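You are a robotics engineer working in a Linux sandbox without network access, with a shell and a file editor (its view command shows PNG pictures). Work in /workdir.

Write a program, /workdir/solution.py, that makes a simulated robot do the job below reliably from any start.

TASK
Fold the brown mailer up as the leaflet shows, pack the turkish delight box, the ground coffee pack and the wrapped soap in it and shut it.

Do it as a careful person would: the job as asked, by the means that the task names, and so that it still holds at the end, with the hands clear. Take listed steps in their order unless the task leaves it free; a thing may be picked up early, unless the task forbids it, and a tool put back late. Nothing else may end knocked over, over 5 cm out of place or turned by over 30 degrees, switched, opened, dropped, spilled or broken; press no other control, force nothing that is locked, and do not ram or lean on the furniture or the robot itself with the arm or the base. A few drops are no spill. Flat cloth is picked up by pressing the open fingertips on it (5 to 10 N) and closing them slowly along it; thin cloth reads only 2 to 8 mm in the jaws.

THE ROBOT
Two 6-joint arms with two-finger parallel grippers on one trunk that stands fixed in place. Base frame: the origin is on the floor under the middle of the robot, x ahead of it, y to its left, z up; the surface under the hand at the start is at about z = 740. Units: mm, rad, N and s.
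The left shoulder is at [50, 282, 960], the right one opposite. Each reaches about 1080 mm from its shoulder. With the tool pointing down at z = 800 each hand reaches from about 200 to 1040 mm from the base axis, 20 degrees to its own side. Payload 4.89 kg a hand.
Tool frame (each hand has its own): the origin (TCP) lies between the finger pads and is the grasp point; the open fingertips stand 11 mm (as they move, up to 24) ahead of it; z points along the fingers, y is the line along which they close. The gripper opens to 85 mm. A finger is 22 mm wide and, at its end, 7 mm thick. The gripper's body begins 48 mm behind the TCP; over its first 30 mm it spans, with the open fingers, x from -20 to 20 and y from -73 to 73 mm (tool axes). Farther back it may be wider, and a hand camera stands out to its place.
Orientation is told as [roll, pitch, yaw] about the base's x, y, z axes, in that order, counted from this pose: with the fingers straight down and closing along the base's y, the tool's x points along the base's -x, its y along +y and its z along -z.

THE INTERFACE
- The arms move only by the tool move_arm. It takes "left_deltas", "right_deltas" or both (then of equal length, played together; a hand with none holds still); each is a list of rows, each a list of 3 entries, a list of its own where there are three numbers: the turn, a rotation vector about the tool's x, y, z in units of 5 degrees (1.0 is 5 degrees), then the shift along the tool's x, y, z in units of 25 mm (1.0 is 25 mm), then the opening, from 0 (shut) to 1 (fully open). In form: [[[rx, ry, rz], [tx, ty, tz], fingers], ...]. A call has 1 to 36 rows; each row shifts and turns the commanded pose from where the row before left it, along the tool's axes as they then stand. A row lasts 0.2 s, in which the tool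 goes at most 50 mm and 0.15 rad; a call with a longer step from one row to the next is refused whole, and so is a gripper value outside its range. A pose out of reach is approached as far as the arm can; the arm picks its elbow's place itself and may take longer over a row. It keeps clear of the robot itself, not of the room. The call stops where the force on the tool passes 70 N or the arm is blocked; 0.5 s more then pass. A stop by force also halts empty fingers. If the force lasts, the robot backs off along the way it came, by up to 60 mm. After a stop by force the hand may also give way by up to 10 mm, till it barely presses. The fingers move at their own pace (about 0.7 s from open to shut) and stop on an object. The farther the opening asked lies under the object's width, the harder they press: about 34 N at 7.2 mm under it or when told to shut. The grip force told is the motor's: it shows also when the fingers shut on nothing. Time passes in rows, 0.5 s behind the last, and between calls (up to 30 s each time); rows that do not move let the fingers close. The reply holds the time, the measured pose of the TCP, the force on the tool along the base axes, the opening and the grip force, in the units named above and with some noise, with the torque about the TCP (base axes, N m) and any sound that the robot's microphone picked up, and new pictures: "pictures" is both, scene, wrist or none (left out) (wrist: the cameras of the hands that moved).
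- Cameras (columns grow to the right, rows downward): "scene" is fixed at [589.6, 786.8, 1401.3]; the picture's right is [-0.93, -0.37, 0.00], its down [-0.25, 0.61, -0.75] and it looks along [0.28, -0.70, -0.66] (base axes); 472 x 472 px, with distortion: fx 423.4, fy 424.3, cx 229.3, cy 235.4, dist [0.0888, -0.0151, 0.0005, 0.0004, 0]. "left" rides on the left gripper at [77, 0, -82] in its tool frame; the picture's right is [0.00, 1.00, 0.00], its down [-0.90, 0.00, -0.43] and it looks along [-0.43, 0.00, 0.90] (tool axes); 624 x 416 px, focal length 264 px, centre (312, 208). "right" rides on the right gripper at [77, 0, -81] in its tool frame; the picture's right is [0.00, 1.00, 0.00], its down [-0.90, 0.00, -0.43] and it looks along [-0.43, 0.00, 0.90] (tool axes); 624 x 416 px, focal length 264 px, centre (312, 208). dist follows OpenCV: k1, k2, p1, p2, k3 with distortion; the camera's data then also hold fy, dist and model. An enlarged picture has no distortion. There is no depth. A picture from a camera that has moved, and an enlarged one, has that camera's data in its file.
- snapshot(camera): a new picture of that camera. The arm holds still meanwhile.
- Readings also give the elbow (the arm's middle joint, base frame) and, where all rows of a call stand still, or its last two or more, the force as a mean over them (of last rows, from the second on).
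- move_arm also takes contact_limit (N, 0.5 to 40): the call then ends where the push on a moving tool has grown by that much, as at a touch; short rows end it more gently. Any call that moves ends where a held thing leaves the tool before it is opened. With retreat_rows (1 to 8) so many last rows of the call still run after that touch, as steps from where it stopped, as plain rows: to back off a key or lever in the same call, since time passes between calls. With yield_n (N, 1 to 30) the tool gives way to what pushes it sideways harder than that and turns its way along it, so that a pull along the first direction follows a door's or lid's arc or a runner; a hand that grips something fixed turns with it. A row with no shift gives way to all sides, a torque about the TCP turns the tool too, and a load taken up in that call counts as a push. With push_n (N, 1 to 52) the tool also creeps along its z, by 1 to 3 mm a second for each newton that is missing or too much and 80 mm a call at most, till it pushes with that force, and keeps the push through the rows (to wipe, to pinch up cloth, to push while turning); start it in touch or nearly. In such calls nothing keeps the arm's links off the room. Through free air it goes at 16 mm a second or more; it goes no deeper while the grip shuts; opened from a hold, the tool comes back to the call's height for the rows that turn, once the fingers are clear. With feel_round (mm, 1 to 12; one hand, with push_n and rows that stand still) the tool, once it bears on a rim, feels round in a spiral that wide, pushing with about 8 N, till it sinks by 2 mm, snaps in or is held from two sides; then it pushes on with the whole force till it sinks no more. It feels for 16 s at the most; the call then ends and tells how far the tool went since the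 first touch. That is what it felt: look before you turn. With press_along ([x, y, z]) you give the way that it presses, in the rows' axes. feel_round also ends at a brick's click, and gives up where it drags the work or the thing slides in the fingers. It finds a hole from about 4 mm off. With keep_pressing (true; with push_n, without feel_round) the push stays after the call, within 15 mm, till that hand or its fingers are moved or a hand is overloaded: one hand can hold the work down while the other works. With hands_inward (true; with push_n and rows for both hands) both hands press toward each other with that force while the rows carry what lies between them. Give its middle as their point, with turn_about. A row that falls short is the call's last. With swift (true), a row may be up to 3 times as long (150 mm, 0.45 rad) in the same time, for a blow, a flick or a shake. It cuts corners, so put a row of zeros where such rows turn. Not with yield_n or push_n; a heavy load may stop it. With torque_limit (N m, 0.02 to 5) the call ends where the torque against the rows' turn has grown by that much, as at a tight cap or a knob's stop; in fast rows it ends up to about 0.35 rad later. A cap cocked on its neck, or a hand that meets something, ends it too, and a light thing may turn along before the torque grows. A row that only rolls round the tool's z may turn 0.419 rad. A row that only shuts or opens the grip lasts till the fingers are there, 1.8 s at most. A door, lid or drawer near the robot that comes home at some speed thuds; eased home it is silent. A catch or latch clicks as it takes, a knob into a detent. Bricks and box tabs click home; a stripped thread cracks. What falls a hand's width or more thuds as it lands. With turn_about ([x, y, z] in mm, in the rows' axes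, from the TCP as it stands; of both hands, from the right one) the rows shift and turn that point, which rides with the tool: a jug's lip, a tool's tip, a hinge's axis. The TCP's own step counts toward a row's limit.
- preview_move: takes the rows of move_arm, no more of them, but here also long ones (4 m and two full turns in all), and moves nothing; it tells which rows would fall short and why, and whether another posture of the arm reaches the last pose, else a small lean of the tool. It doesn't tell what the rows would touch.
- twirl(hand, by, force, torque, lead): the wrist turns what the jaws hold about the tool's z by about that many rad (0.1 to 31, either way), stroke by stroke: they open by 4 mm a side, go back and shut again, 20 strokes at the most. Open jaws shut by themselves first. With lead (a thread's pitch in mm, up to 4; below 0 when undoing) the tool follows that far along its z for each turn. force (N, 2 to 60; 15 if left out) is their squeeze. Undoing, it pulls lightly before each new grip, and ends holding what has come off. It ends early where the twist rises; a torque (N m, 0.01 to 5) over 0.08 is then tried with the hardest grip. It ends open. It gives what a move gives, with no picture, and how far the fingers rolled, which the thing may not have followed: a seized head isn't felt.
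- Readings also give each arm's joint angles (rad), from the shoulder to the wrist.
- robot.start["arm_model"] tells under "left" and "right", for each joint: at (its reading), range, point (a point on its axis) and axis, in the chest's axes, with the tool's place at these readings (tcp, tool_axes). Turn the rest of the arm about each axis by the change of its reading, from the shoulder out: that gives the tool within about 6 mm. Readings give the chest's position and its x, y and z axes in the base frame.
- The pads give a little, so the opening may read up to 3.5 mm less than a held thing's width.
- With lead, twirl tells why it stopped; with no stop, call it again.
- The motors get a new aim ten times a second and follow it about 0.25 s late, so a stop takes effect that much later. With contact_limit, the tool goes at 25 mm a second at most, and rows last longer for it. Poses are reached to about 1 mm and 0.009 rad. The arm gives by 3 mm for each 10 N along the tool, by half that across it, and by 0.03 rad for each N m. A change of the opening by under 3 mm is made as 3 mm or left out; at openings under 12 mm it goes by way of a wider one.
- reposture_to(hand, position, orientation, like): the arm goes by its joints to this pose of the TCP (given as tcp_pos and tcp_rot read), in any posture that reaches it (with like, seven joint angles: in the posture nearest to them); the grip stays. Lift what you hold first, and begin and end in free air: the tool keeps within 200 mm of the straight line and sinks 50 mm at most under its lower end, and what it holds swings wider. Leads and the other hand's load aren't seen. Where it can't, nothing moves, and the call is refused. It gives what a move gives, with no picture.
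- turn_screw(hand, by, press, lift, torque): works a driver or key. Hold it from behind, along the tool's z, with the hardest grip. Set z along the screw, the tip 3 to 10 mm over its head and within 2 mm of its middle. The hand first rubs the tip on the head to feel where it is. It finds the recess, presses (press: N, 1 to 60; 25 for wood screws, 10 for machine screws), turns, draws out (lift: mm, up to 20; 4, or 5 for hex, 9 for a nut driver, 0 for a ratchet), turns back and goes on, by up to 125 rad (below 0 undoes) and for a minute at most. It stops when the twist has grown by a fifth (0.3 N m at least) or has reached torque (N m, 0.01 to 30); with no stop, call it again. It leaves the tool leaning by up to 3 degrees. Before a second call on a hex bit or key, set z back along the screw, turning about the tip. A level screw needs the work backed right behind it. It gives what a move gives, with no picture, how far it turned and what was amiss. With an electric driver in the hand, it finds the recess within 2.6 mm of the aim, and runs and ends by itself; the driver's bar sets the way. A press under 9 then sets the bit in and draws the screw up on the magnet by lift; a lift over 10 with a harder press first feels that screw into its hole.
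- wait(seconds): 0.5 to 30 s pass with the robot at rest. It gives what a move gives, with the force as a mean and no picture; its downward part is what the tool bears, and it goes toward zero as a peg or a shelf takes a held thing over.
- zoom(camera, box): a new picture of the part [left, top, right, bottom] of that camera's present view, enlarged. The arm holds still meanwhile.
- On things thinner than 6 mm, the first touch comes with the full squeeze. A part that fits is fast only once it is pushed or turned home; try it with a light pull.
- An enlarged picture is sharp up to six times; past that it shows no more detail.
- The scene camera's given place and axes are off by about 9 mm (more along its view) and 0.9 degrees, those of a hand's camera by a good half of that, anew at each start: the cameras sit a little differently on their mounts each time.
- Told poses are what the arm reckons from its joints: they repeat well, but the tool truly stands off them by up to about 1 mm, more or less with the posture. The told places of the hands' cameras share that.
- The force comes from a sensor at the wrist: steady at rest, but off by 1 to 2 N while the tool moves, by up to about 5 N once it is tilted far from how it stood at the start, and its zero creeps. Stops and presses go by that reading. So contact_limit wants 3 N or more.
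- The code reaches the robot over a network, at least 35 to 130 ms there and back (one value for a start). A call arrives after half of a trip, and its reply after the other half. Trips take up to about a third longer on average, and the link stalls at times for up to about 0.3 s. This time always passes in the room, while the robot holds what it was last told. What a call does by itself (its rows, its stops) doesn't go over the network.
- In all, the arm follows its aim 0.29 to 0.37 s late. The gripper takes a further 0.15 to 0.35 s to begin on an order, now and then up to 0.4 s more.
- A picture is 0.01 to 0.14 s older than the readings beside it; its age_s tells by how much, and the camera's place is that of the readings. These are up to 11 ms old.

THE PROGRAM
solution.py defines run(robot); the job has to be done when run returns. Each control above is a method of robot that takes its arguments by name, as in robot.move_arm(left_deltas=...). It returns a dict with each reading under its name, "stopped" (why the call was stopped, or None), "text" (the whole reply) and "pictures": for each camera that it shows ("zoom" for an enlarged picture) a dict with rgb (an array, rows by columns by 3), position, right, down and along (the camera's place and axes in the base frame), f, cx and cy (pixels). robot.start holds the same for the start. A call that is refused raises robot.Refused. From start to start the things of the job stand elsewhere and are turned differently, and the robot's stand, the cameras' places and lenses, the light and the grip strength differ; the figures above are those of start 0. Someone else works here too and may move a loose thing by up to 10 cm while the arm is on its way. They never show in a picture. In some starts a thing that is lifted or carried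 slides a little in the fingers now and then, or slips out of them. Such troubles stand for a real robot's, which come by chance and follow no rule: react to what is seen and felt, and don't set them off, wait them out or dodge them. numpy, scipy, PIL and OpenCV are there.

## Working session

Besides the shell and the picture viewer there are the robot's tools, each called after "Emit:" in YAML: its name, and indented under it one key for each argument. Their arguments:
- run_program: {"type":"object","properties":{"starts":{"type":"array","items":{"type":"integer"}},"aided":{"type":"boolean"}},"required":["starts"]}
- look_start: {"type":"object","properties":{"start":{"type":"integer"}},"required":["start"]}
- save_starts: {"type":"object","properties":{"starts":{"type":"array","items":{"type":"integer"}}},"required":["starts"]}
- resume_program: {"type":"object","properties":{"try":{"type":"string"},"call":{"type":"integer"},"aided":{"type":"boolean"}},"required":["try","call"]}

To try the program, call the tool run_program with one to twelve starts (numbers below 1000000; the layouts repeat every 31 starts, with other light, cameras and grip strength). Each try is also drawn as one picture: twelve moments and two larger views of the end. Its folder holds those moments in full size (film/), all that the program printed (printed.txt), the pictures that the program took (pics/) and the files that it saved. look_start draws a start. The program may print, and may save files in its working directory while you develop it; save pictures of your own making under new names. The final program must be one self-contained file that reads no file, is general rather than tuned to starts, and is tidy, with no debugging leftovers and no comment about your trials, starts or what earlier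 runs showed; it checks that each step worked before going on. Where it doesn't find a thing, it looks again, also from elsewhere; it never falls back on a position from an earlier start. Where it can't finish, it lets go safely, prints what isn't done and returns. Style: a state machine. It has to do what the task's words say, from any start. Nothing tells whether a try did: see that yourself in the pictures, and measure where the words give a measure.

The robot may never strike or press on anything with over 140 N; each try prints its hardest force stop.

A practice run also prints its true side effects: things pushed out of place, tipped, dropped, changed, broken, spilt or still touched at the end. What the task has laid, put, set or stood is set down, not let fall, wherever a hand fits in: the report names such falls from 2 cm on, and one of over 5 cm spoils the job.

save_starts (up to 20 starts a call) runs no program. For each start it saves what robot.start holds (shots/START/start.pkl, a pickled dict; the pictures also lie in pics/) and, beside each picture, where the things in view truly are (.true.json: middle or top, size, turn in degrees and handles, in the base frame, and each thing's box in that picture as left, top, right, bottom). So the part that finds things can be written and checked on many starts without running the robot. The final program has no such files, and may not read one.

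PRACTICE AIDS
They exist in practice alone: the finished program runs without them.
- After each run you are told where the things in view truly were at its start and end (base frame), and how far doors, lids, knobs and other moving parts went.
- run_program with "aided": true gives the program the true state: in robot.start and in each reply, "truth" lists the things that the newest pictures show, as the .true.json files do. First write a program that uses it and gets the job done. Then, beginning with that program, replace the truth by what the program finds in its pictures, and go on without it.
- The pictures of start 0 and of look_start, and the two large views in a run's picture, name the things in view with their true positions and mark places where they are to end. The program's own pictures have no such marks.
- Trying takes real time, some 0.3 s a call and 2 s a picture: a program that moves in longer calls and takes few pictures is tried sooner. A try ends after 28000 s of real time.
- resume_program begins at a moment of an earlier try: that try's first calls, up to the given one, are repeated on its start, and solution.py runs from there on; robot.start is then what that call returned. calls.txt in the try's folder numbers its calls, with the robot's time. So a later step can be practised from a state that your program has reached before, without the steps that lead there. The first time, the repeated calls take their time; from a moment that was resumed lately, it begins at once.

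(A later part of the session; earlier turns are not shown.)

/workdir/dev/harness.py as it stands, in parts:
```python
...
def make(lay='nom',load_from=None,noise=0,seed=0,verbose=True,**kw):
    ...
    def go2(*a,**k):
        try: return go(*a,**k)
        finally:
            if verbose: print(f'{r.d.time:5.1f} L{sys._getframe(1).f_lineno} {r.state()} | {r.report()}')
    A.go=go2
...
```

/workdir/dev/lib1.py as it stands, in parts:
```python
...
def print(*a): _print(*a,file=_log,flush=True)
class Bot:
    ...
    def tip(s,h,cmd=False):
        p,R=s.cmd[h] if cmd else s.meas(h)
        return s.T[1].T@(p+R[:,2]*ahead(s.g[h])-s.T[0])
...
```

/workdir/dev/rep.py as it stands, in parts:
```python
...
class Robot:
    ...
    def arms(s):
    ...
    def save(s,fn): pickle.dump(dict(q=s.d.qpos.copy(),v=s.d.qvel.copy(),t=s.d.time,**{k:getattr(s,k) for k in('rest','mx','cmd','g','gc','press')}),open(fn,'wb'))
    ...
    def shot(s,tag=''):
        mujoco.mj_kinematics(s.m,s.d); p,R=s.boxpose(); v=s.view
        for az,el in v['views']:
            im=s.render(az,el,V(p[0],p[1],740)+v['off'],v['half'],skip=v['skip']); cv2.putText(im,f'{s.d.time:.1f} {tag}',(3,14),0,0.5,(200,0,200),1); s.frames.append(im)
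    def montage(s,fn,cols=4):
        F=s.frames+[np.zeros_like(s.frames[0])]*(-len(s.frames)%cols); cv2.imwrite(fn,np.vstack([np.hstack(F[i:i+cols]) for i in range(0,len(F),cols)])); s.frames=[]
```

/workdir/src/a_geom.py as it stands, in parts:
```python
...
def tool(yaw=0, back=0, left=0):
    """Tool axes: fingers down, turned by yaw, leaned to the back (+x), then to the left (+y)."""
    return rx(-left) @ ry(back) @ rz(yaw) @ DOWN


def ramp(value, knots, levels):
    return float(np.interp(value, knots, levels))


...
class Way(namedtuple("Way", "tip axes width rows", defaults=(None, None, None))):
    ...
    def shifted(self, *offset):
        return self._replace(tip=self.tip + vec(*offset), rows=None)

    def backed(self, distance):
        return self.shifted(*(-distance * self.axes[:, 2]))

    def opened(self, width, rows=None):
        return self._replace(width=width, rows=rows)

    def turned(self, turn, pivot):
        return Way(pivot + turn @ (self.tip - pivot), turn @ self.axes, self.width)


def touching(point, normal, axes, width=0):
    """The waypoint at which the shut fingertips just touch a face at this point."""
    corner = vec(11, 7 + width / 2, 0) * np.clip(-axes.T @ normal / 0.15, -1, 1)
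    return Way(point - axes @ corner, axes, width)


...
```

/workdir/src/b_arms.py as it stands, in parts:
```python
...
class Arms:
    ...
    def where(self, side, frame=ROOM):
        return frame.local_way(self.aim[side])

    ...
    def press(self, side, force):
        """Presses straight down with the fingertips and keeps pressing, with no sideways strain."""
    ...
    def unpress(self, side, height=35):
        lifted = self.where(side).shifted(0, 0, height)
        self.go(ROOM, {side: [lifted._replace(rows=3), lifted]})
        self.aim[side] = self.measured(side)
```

View /workdir/m.png

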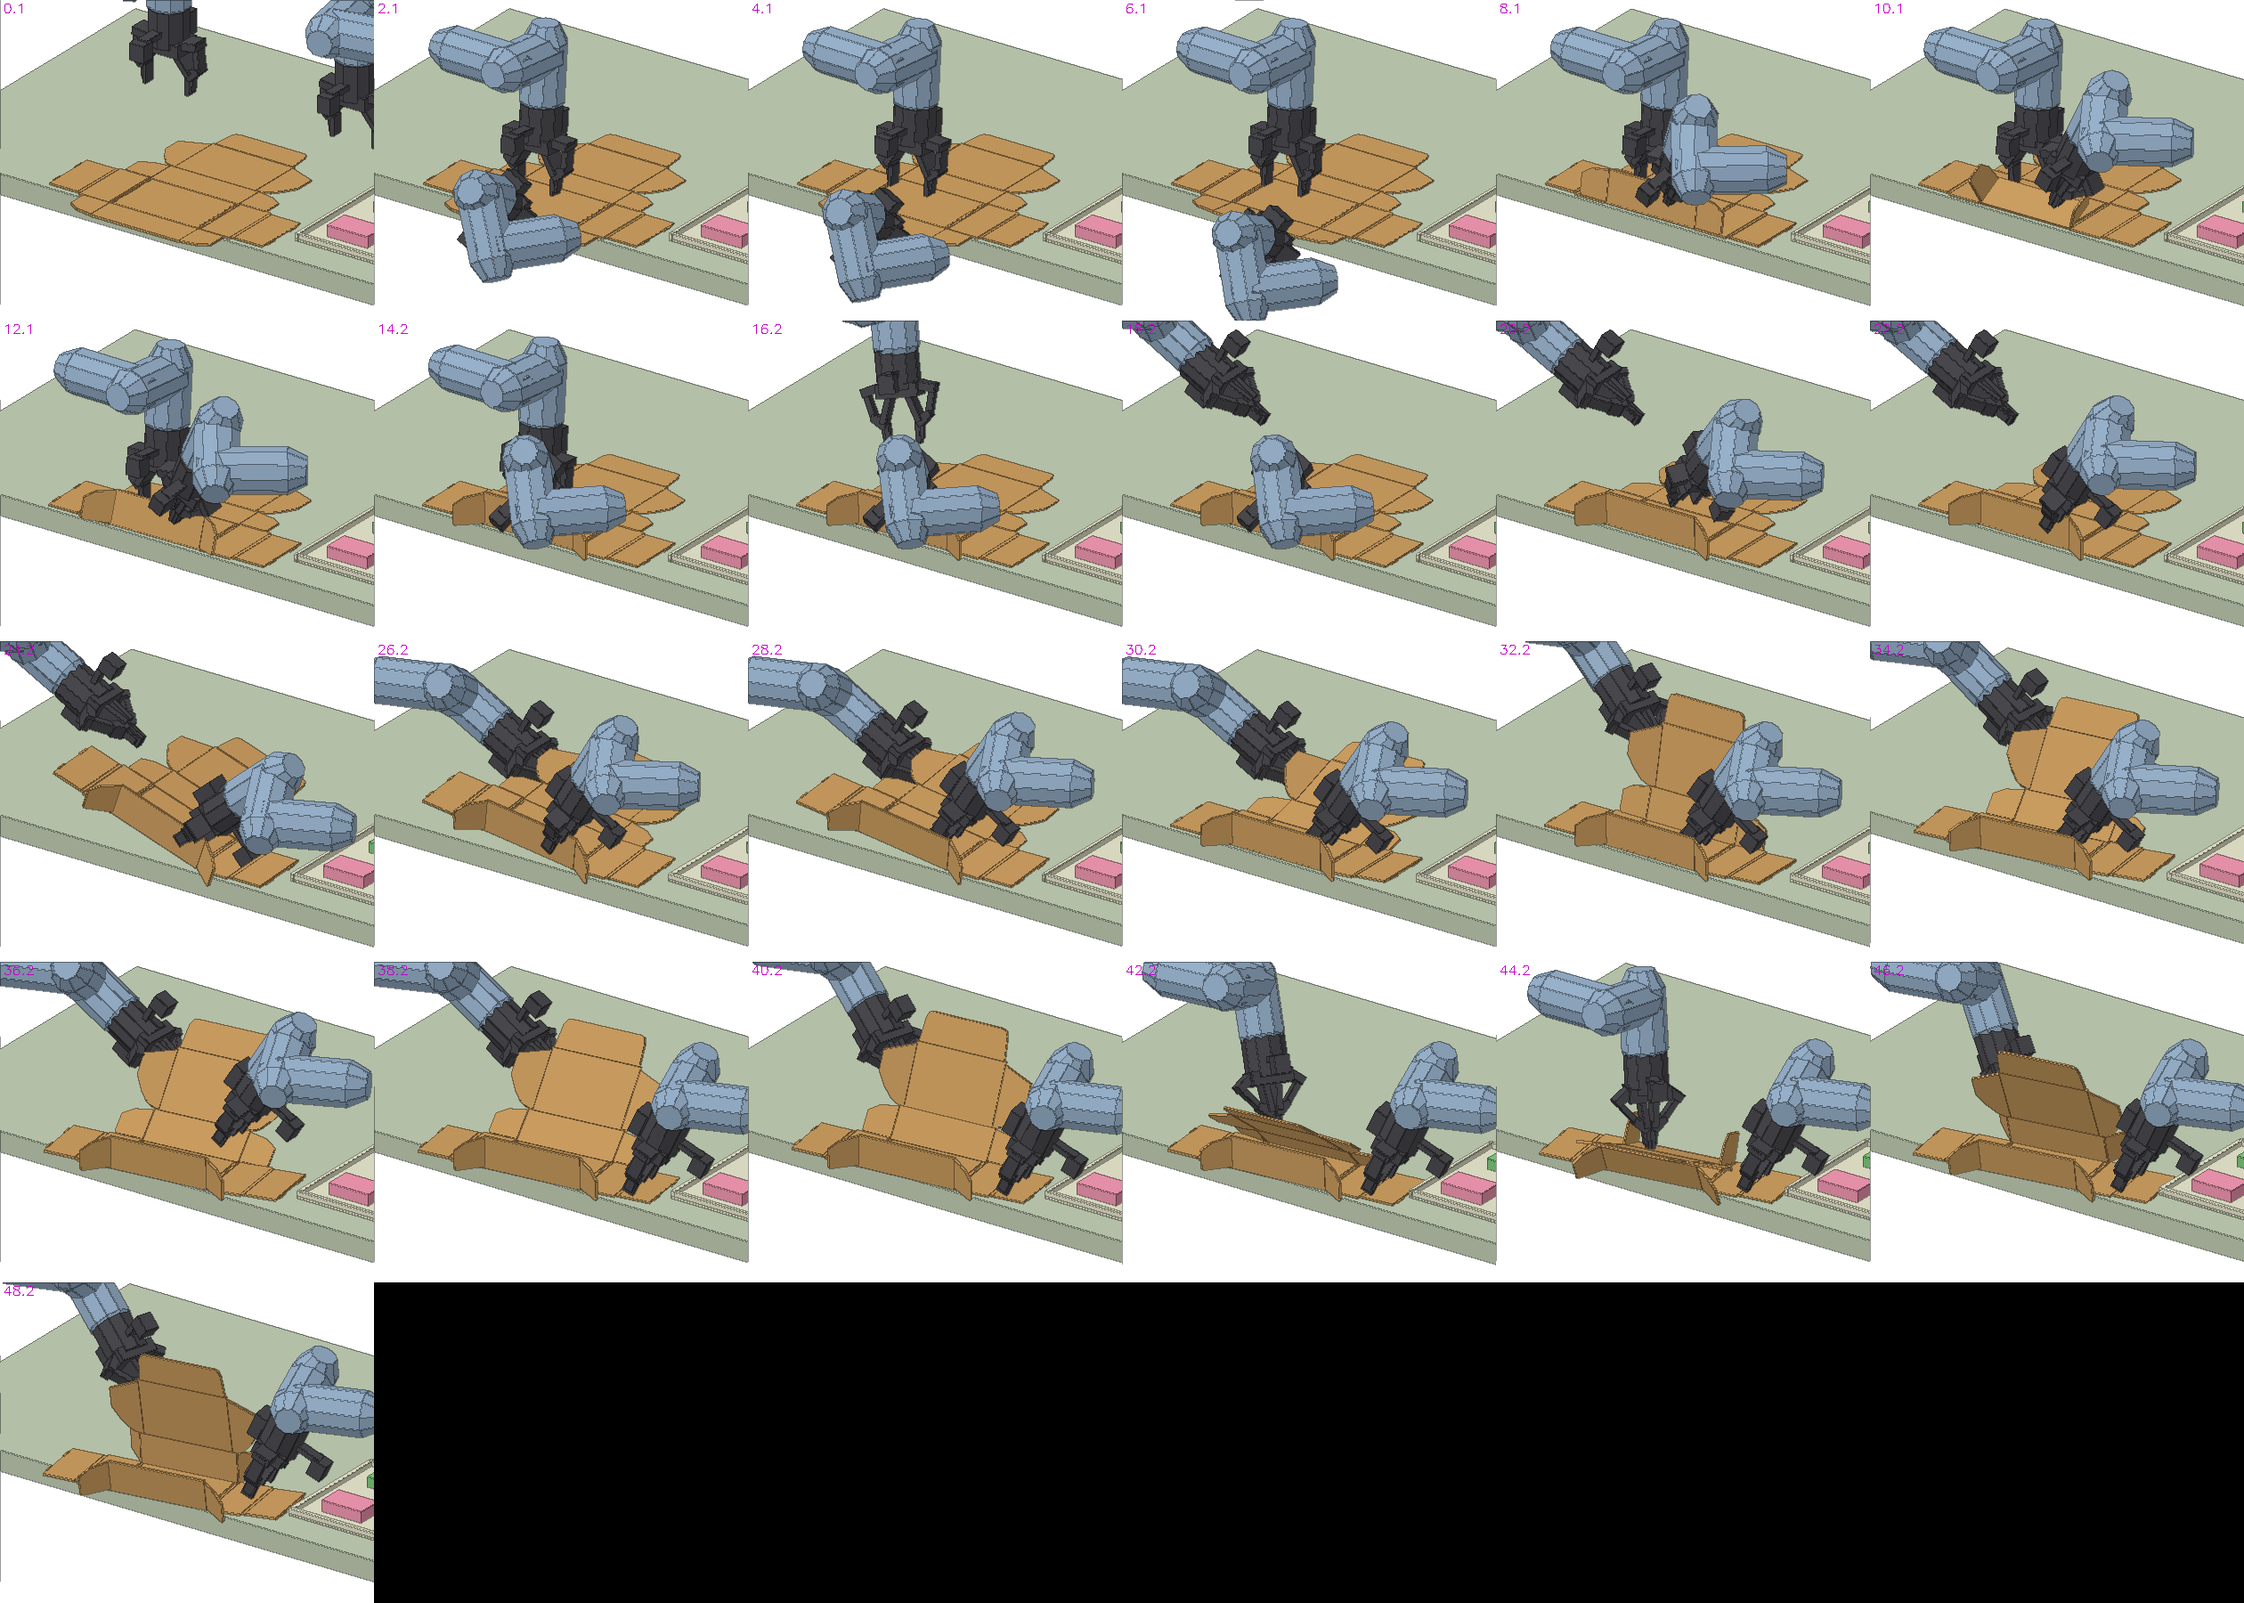

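```bash
cd /workdir; cat > src/d_job.py <<'E'

# ---------------------------------------------------------------- the job

class Job:

    def go(self, paths, **options):
        return self.arms.go(self.box, paths, **options)

    def here(self, side):
        return self.arms.where(side, self.box)

    def hold_down(self, side, spot, other=()):
        """Pins the card to the table with two open fingertips."""
        way = touching(vec(*spot.tip[:2], 4), vec(0, 0, 1), spot.axes)._replace(width=spot.width)
        self.go({side: [way.shifted(0, 0, 70), way.shifted(0, 0, 12), way._replace(rows=2)], **dict(other)})
        self.arms.press(side, 20)

    def pinch(self, side, way, opening=50):
        """Takes a wall between the pads; the mailer lines up with them."""
        self.go({side: [way.opened(opening).backed(75), way.opened(opening), way.opened(8, 4), way.opened(0), way.opened(0, 2)]})

    @staticmethod
    def wall_push(end, angle, radius, y, axes):
        """The fingertips on the outer face of the front (end -1) or back (end 1) wall."""
        along, normal = vec(end * cos(angle), 0, sin(angle)), vec(end * sin(angle), 0, -cos(angle))
        return touching(vec(end * 61.5, y, 1.5) + radius * along + 1.5 * normal, normal, axes)

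    FLAT_GRIP = Way(vec(-95, -25, 1.5), ry(-90) @ tool(90, 0, -35), 0)

    def grip_blank(self):
        self.pinch(RIGHT, self.FLAT_GRIP, 40)

    def raise_back_wall(self):
        def swing(angle):
            return self.FLAT_GRIP.turned(ry(angle), vec(61.5, 0, 1.5))
        pin = touching(vec(108, 55, 3), vec(0, 0, 1), tool(-90, 25, 20))
        self.go({LEFT: [pin.shifted(0, 0, 80), pin.shifted(0, 0, 8), pin.shifted(0, 0, -3.5)._replace(rows=3)]})
        self.go({RIGHT: [swing(angle) for angle in [*range(7, 85, 7), *range(77, 34, -7)]]})
        self.go({LEFT: [pin.shifted(0, 0, 25), pin.shifted(0, 190, 90)]})
        self.go({RIGHT: [swing(angle) for angle in range(28, -1, -7)]})

    def crease_back_wall(self):
        def arc(angle):
            axes = tool(-90, ramp(angle, (40, 100, 150), (15, 35, 5)), ramp(angle, (50, 110, 150), (70, 35, 8)))
            return self.wall_push(1, angle, ramp(angle, (90, 125), (135, 48)), ramp(angle, (75, 120), (122, 5)), axes)
        self.go({LEFT: [arc(22).shifted(0, 110, 40), arc(22).shifted(0, 60, 0), arc(22)]})
        self.go({LEFT: [arc(angle) for angle in range(30, 137, 7)]})
        self.go({LEFT: [arc(angle) for angle in range(142, 171, 7)] + [arc(170)._replace(rows=3)]})
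        self.go({LEFT: [arc(angle) for angle in range(160, 69, -10)] + [arc(70).shifted(0, 110, 0)]})

    def fold_front_wall(self):
        def swing(angle):
            return self.FLAT_GRIP.turned(ry(angle), vec(-61.5, 0, 1.5))

        def arc(angle):
            return self.wall_push(-1, angle, 47, -25, tool(90, ramp(angle, (60, 150), (-60, -12)), -22))
        self.hold_down(LEFT, Way(vec(8, 196, 0), tool(-90, 0, 10), 70))
        self.go({RIGHT: [swing(angle) for angle in [*range(8, 105, 8), *range(96, 55, -8)]]})
        self.go({RIGHT: [swing(56).opened(30, 2), swing(56).opened(30).backed(55), arc(25).backed(30), arc(35)]})
        self.go({RIGHT: [arc(angle) for angle in range(45, 136, 10)]})
        self.go({RIGHT: [arc(angle) for angle in range(142, 171, 7)] + [arc(170)._replace(rows=3)]})
        self.go({RIGHT: [arc(angle) for angle in range(160, 69, -15)] + [arc(70).shifted(-10, 0, 60)]})
        self.arms.unpress(LEFT)
E
cat > dev/s.py <<'E'
"""usage: s.py layout from|- stage,stage,... [key=value ...]"""
from harness import *
lay,frm,stages=sys.argv[1:4]; o=dict(film=2.0,views=((215,25),),half=330,off=(40,0,70),cols=6,noise=0,seed=0,skip=('arm0','arm1','arm2'),kw={},t0=0,save=1)
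for a in sys.argv[4:]: k,v=a.split('=',1); o[k]=eval(v)
G,r,j=make(lay,None if frm=='-' else frm,noise=o['noise'],seed=o['seed'],**o['kw']); r.view={k:o[k] for k in('views','half','off','skip')}
r.film=[o['film'],r.d.time+o['t0']] if o['film'] else None
try:
    for st in stages.split(','):
        print('==',st); n,*args=st.split(':'); getattr(j,n)(*[G[a] for a in args])
        if o['save']: r.save(f'/tmp/st_{lay}_{st}.pkl')
finally:
    r.shot('end'); r.montage('/workdir/m.png',o['cols'])
E
sed -i 's/L{sys._getframe(1).f_lineno}/L{sys._getframe(2).f_lineno}/' dev/harness.py
cd dev; python3 s.py nom - grip_blank,raise_back_wall,crease_back_wall,fold_front_wall;  python3 s.py far - grip_blank,raise_back_wall,crease_back_wall,fold_front_wall film=0 | grep -i 'reach\|roll\|near\|sing\|low'; python3 s.py nom - grip_blank,raise_back_wall,crease_back_wall,fold_front_wall >/dev/null
```

```text
== grip_blank
  5.8 L20 (645.1,225.1,-0.0) th-0.0 tilt0  | r.pada/FW:34 r.padb/FW:34
== raise_back_wall
  9.7 L37 (645.2,225.1,0.0) th-0.0 tilt0  | r.pada/FW:34 r.padb/FW:34 l.pada/BW:11
 13.8 L38 (656.5,225.2,35.5) th-0.0 tilt35 BW=34 | r.pada/FW:35 r.padb/FW:34 l.pada/BW:12
 15.3 L39 (656.5,225.1,35.5) th0.0 tilt35 BW=34 | r.pada/FW:34 r.padb/FW:34
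 16.6 L40 (645.2,225.1,0.0) th0.0 tilt0 BW=33 | r.pada/FW:34 r.padb/FW:34
== crease_back_wall
 18.8 L46 (645.2,225.1,0.0) th0.0 tilt0 BW=33 | r.pada/FW:34 r.padb/FW:34 left REACH:1.03 l.cam/table:68 FORCE STOP:70
  9.7 L37 (745.2,320.1,0.0) th-0.0 tilt0  | r.pada/FW:34 r.padb/FW:34 left REACH:1.00 l.pada/BW:11
 13.8 L38 (756.5,320.2,35.5) th-0.0 tilt35 BW=34 | left REACH:0.99 r.pada/FW:35 r.padb/FW:34 l.pada/BW:12 right REACH:0.99
 15.3 L39 (756.5,320.1,35.5) th0.0 tilt35 BW=34 | left REACH:1.03 r.pada/FW:34 r.padb/FW:34
 16.6 L40 (745.2,320.1,0.0) th0.0 tilt0 BW=33 | left REACH:1.04 r.pada/FW:34 r.padb/FW:34
 18.8 L46 (745.2,320.1,0.0) th0.0 tilt0 BW=33 | left REACH:1.18 r.pada/FW:34 r.padb/FW:34 l.cam/table:68 FORCE STOP:70Traceback (most recent call last):
  File "/workdir/dev/s.py", line 9, in <module>
    print('==',st); n,*args=st.split(':'); getattr(j,n)(*[G[a] for a in args])
                                           ~~~~~~~~~~~~^^^^^^^^^^^^^^^^^^^^^^^
  File "d_job", line 46, in crease_back_wall
  File "d_job", line 7, in go
  File "/workdir/dev/harness.py", line 25, in go2
    try: return go(*a,**k)
                ~~^^^^^^^^
  File "b_arms", line 87, in go
Trouble: force
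Traceback (most recent call last):
  File "/workdir/dev/s.py", line 9, in <module>
    print('==',st); n,*args=st.split(':'); getattr(j,n)(*[G[a] for a in args])
                                           ~~~~~~~~~~~~^^^^^^^^^^^^^^^^^^^^^^^
  File "d_job", line 46, in crease_back_wall
  File "d_job", line 7, in go
  File "/workdir/dev/harness.py", line 25, in go2
    try: return go(*a,**k)
                ~~^^^^^^^^
  File "b_arms", line 87, in go
Trouble: force
Traceback (most recent call last):
  File "/workdir/dev/s.py", line 9, in <module>
    print('==',st); n,*args=st.split(':'); getattr(j,n)(*[G[a] for a in args])
                                           ~~~~~~~~~~~~^^^^^^^^^^^^^^^^^^^^^^^
  File "d_job", line 46, in crease_back_wall
  File "d_job", line 7, in go
  File "/workdir/dev/harness.py", line 25, in go2
    try: return go(*a,**k)
                ~~^^^^^^^^
  File "b_arms", line 87, in go
Trouble: force
```

View /workdir/m.png

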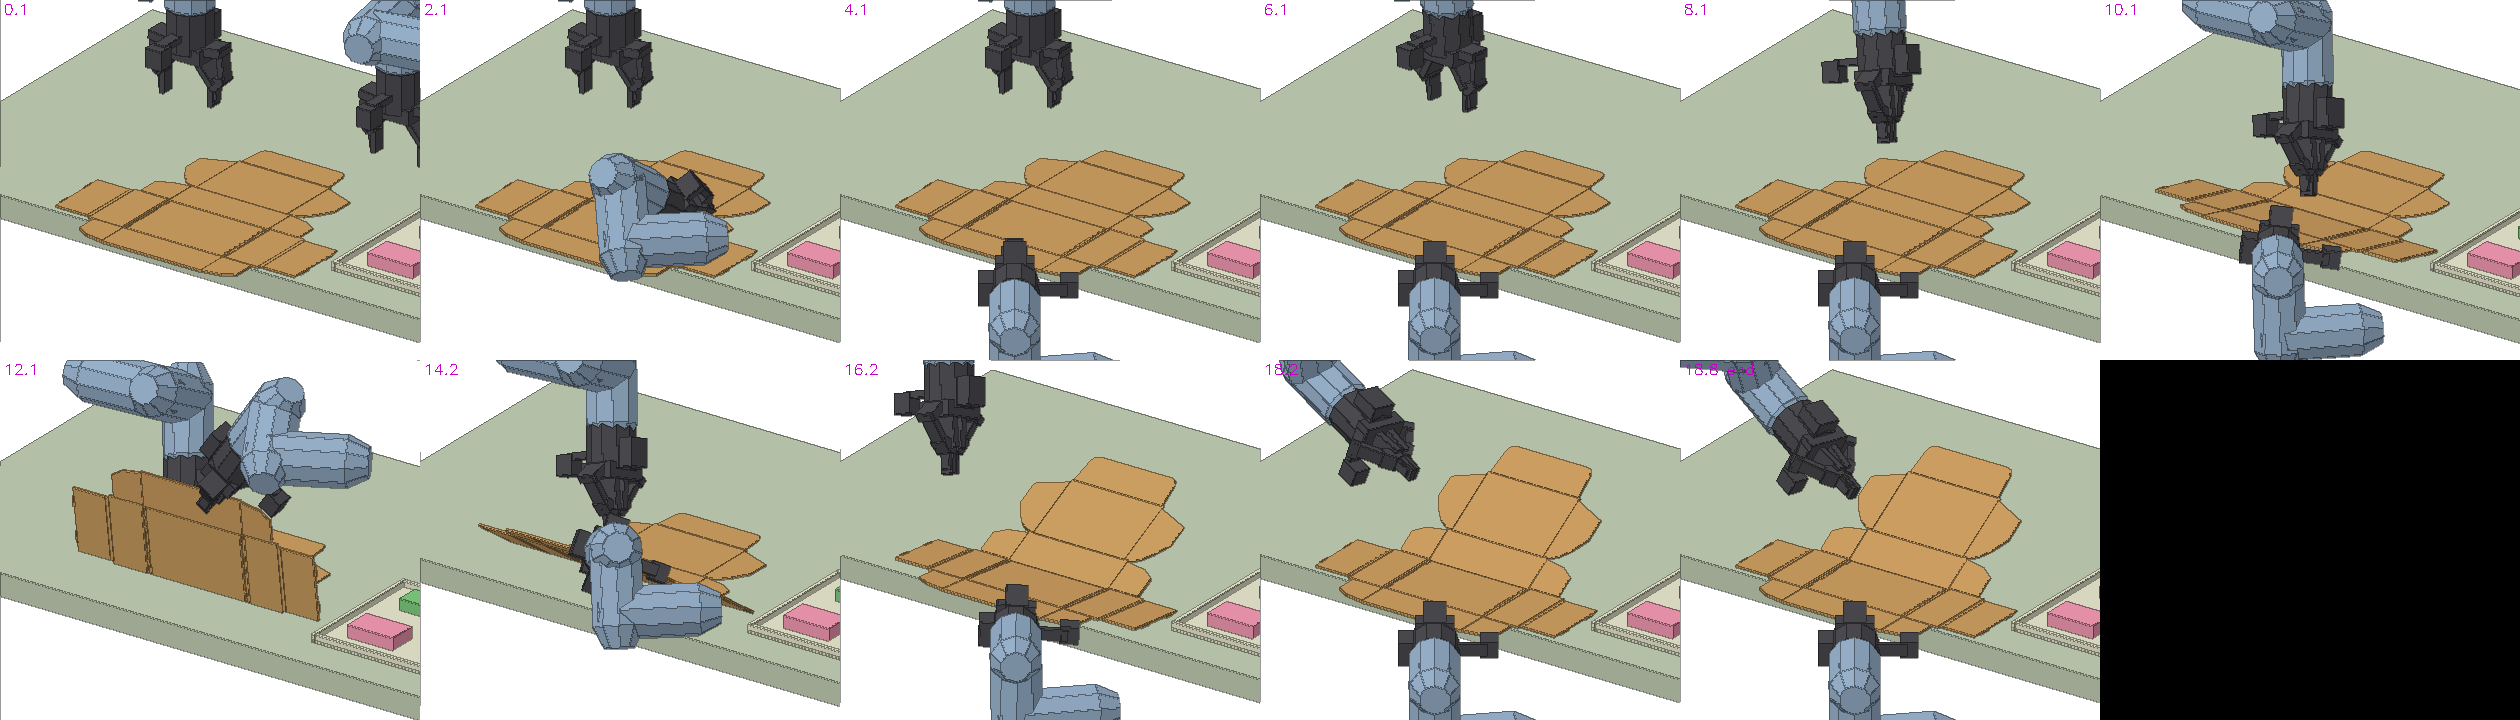

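```bash
cd /workdir; ls; wc -l src/* dev/*.py
```

```text
dev
m.png
m_left.png
m_right.png
m_scene.png
pics
runs
shots
solution.py
src
start0
  102 src/a_geom.py
  105 src/b_arms.py
   63 src/d_job.py
   29 dev/harness.py
   30 dev/lib0.py
  111 dev/lib1.py
   13 dev/mont.py
  251 dev/rep.py
   12 dev/s.py
    7 dev/s1.py
   10 dev/t0.py
   22 dev/top.py
  755 total
```

```bash
cd /workdir; cat src/a_geom.py src/b_arms.py src/d_job.py
```

```text
import re
from collections import namedtuple

import cv2
import numpy as np
from scipy import ndimage
from scipy.spatial.transform import Rotation

TABLE = 740.0
LEFT, RIGHT = 1, -1
HAND = {LEFT: "left", RIGHT: "right"}
DOWN = np.diag([-1.0, 1.0, -1.0])


# ---------------------------------------------------------------- geometry

def vec(*values):
    return np.array(values, float)


def sin(degrees):
    return np.sin(np.radians(degrees))


def cos(degrees):
    return np.cos(np.radians(degrees))


def rx(degrees):
    return Rotation.from_rotvec([np.radians(degrees), 0, 0]).as_matrix()


def ry(degrees):
    return Rotation.from_rotvec([0, np.radians(degrees), 0]).as_matrix()


def rz(degrees):
    return Rotation.from_rotvec([0, 0, np.radians(degrees)]).as_matrix()


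def tool(yaw=0, back=0, left=0):
    """Tool axes: fingers down, turned by yaw, leaned to the back (+x), then to the left (+y)."""
    return rx(-left) @ ry(back) @ rz(yaw) @ DOWN


def ramp(value, knots, levels):
    return float(np.interp(value, knots, levels))


def tip_ahead(width):
    """How far the fingertips stand ahead of the TCP at this opening."""
    return np.sqrt(57.5 ** 2 - (37 - (85 - width) / 2) ** 2) - 33


class Way(namedtuple("Way", "tip axes width rows", defaults=(None, None, None))):
    """A waypoint: the middle between the fingertips, the tool's axes and the opening."""

    def shifted(self, *offset):
        return self._replace(tip=self.tip + vec(*offset), rows=None)

    def backed(self, distance):
        return self.shifted(*(-distance * self.axes[:, 2]))

    def opened(self, width, rows=None):
        return self._replace(width=width, rows=rows)

    def turned(self, turn, pivot):
        return Way(pivot + turn @ (self.tip - pivot), turn @ self.axes, self.width)


def touching(point, normal, axes, width=0):
    """The waypoint at which the shut fingertips just touch a face at this point."""
    corner = vec(11, 7 + width / 2, 0) * np.clip(-axes.T @ normal / 0.15, -1, 1)
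    return Way(point - axes @ corner, axes, width)


class Frame(namedtuple("Frame", "x y yaw")):
    """A frame on the table. The mailer's has x towards the lid and y along the front wall."""

    @property
    def origin(self):
        return vec(self.x, self.y, TABLE)

    def point(self, *local):
        return self.origin + rz(self.yaw) @ vec(*local)

    def local(self, point):
        return rz(-self.yaw) @ (point - self.origin)

    def way(self, way):
        return way._replace(tip=self.point(*way.tip), axes=rz(self.yaw) @ way.axes)

    def local_way(self, way):
        return Way(self.local(way.tip), rz(-self.yaw) @ way.axes, way.width)


ROOM = Frame(0.0, 0.0, 0.0)


class Trouble(Exception):
    """A step did not work."""


# ---------------------------------------------------------------- arms

class Arms:
    """Moves the fingertips of both hands along waypoints."""

    def __init__(self, robot):
        self.robot = robot
        self.reply = robot.start
        self.aim = {}
        for side in HAND:
            self.aim[side] = self.measured(side, 0 if self.grip(side) > 5 else min(85, self.width(side)))
        self.heard = ""

    def reading(self, side, name):
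        return self.reply[f"{HAND[side]}_{name}"]

    def width(self, side):
        return self.reading(side, "grip_width")

    def grip(self, side):
        return self.reading(side, "finger_force")

    def force(self, side):
        return vec(*self.reading(side, "wrist_force"))

    def measured(self, side, width=None):
        width = self.aim[side].width if width is None else width
        axes = Rotation.from_euler("xyz", self.reading(side, "tcp_rot")).as_matrix() @ DOWN
        return Way(vec(*self.reading(side, "tcp_pos")) + axes[:, 2] * tip_ahead(width), axes, width)

    def where(self, side, frame=ROOM):
        return frame.local_way(self.aim[side])

    @staticmethod
    def spread(start, ways, step):
        """One waypoint for each row of a move."""
        rows = []
        for way in ways:
            turn = Rotation.from_matrix(start.axes.T @ way.axes).as_rotvec()
            shift = way.tip - start.tip
            count = way.rows or int(np.ceil(max(1, np.linalg.norm(shift) / step - 0.01, np.linalg.norm(turn) / 0.14,
                                                abs(way.width - start.width) / 30)))
            for share in np.arange(1, count + 1) / count:
                rows.append(Way(start.tip + share * shift, start.axes @ Rotation.from_rotvec(share * turn).as_matrix(),
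                                start.width + share * (way.width - start.width)))
            start = way
        return rows

    @staticmethod
    def deltas(start, rows):
        out = []
        for row in rows:
            turn = Rotation.from_matrix(start.axes.T @ row.axes).as_rotvec()
            shift = row.tip - row.axes[:, 2] * tip_ahead(row.width) - start.tip + start.axes[:, 2] * tip_ahead(start.width)
            out.append([(np.degrees(turn) / 5).tolist(), (start.axes.T @ shift / 25).tolist(), float(np.clip(row.width / 85, 0, 1))])
            start = row
        return out

    def go(self, frame, paths, step=44, **options):
        """Runs the paths {side: waypoints} together. Tells whether a touch ended them."""
        rows = {side: self.spread(self.aim[side], [frame.way(way) for way in ways], step) for side, ways in paths.items()}
        count = max(map(len, rows.values()))
        rows = {side: path + path[-1:] * (count - len(path)) for side, path in rows.items()}
        done = 0
        while done < count:
            chunk = {side: path[done:done + 36] for side, path in rows.items()}
            deltas = {f"{HAND[side]}_deltas": self.deltas(self.aim[side], path) for side, path in chunk.items()}
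            self.reply = self.robot.move_arm(**deltas, **options)
            self.heard += self.reply["text"]
            self.aim.update({side: path[-1] for side, path in chunk.items()})
            why = self.reply["stopped"]
            if not why and "out of reach" not in self.reply["text"]:
                done += 36
                continue
            found = re.search(r"stopped in row (\d+)", self.reply["text"])
            row = int(found.group(1)) if found else 36
            for side in HAND if why else chunk:
                self.aim[side] = self.measured(side, chunk[side][:row][-1].width if side in chunk else None)
            if why and "held thing left" in why:
                done += row
                if done >= count:
                    self.go(ROOM, {side: [ROOM.local_way(path[-1])] for side, path in rows.items()})
            elif why and "contact_limit" in options:
                return True
            else:
                raise Trouble(why or "a pose is out of reach")
        return False

    def press(self, side, force):
        """Presses straight down with the fingertips and keeps pressing, with no sideways strain."""
        options = dict(push_n=force, keep_pressing=True, press_along=(self.aim[side].axes.T @ vec(0, 0, -1)).tolist())
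        self.go(ROOM, {side: [self.where(side)._replace(rows=6)]}, **options)
        strain = self.force(side) * vec(1, 1, 0)
        if np.linalg.norm(strain) > 0.15 * force:
            eased = self.where(side).shifted(*(0.3 * strain))
            self.go(ROOM, {side: [eased._replace(rows=2), eased._replace(rows=2)]}, **options)
        if self.force(side)[2] < 0.6 * force:
            raise Trouble("the fingertips do not bear on the card")

    def unpress(self, side, height=35):
        lifted = self.where(side).shifted(0, 0, height)
        self.go(ROOM, {side: [lifted._replace(rows=3), lifted]})
        self.aim[side] = self.measured(side)


# ---------------------------------------------------------------- the job

class Job:

    def go(self, paths, **options):
        return self.arms.go(self.box, paths, **options)

    def here(self, side):
        return self.arms.where(side, self.box)

    def hold_down(self, side, spot, other=()):
        """Pins the card to the table with two open fingertips."""
        way = touching(vec(*spot.tip[:2], 4), vec(0, 0, 1), spot.axes)._replace(width=spot.width)
        self.go({side: [way.shifted(0, 0, 70), way.shifted(0, 0, 12), way._replace(rows=2)], **dict(other)})
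        self.arms.press(side, 20)

    def pinch(self, side, way, opening=50):
        """Takes a wall between the pads; the mailer lines up with them."""
        self.go({side: [way.opened(opening).backed(75), way.opened(opening), way.opened(8, 4), way.opened(0), way.opened(0, 2)]})

    @staticmethod
    def wall_push(end, angle, radius, y, axes):
        """The fingertips on the outer face of the front (end -1) or back (end 1) wall."""
        along, normal = vec(end * cos(angle), 0, sin(angle)), vec(end * sin(angle), 0, -cos(angle))
        return touching(vec(end * 61.5, y, 1.5) + radius * along + 1.5 * normal, normal, axes)

    FLAT_GRIP = Way(vec(-95, -25, 1.5), ry(-90) @ tool(90, 0, -35), 0)

    def grip_blank(self):
        self.pinch(RIGHT, self.FLAT_GRIP, 40)

    def raise_back_wall(self):
        def swing(angle):
            return self.FLAT_GRIP.turned(ry(angle), vec(61.5, 0, 1.5))
        pin = touching(vec(108, 55, 3), vec(0, 0, 1), tool(-90, 25, 20))
        self.go({LEFT: [pin.shifted(0, 0, 80), pin.shifted(0, 0, 8), pin.shifted(0, 0, -3.5)._replace(rows=3)]})
        self.go({RIGHT: [swing(angle) for angle in [*range(7, 85, 7), *range(77, 34, -7)]]})
        self.go({LEFT: [pin.shifted(0, 0, 25), pin.shifted(0, 190, 90)]})
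        self.go({RIGHT: [swing(angle) for angle in range(28, -1, -7)]})

    def crease_back_wall(self):
        def arc(angle):
            axes = tool(-90, ramp(angle, (40, 100, 150), (15, 35, 5)), ramp(angle, (50, 110, 150), (70, 35, 8)))
            return self.wall_push(1, angle, ramp(angle, (90, 125), (135, 48)), ramp(angle, (75, 120), (122, 5)), axes)
        self.go({LEFT: [arc(22).shifted(0, 110, 40), arc(22).shifted(0, 60, 0), arc(22)]})
        self.go({LEFT: [arc(angle) for angle in range(30, 137, 7)]})
        self.go({LEFT: [arc(angle) for angle in range(142, 171, 7)] + [arc(170)._replace(rows=3)]})
        self.go({LEFT: [arc(angle) for angle in range(160, 69, -10)] + [arc(70).shifted(0, 110, 0)]})

    def fold_front_wall(self):
        def swing(angle):
            return self.FLAT_GRIP.turned(ry(angle), vec(-61.5, 0, 1.5))

        def arc(angle):
            return self.wall_push(-1, angle, 47, -25, tool(90, ramp(angle, (60, 150), (-60, -12)), -22))
        self.hold_down(LEFT, Way(vec(8, 196, 0), tool(-90, 0, 10), 70))
        self.go({RIGHT: [swing(angle) for angle in [*range(8, 105, 8), *range(96, 55, -8)]]})
        self.go({RIGHT: [swing(56).opened(30, 2), swing(56).opened(30).backed(55), arc(25).backed(30), arc(35)]})
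        self.go({RIGHT: [arc(angle) for angle in range(45, 136, 10)]})
        self.go({RIGHT: [arc(angle) for angle in range(142, 171, 7)] + [arc(170)._replace(rows=3)]})
        self.go({RIGHT: [arc(angle) for angle in range(160, 69, -15)] + [arc(70).shifted(-10, 0, 60)]})
        self.arms.unpress(LEFT)
```

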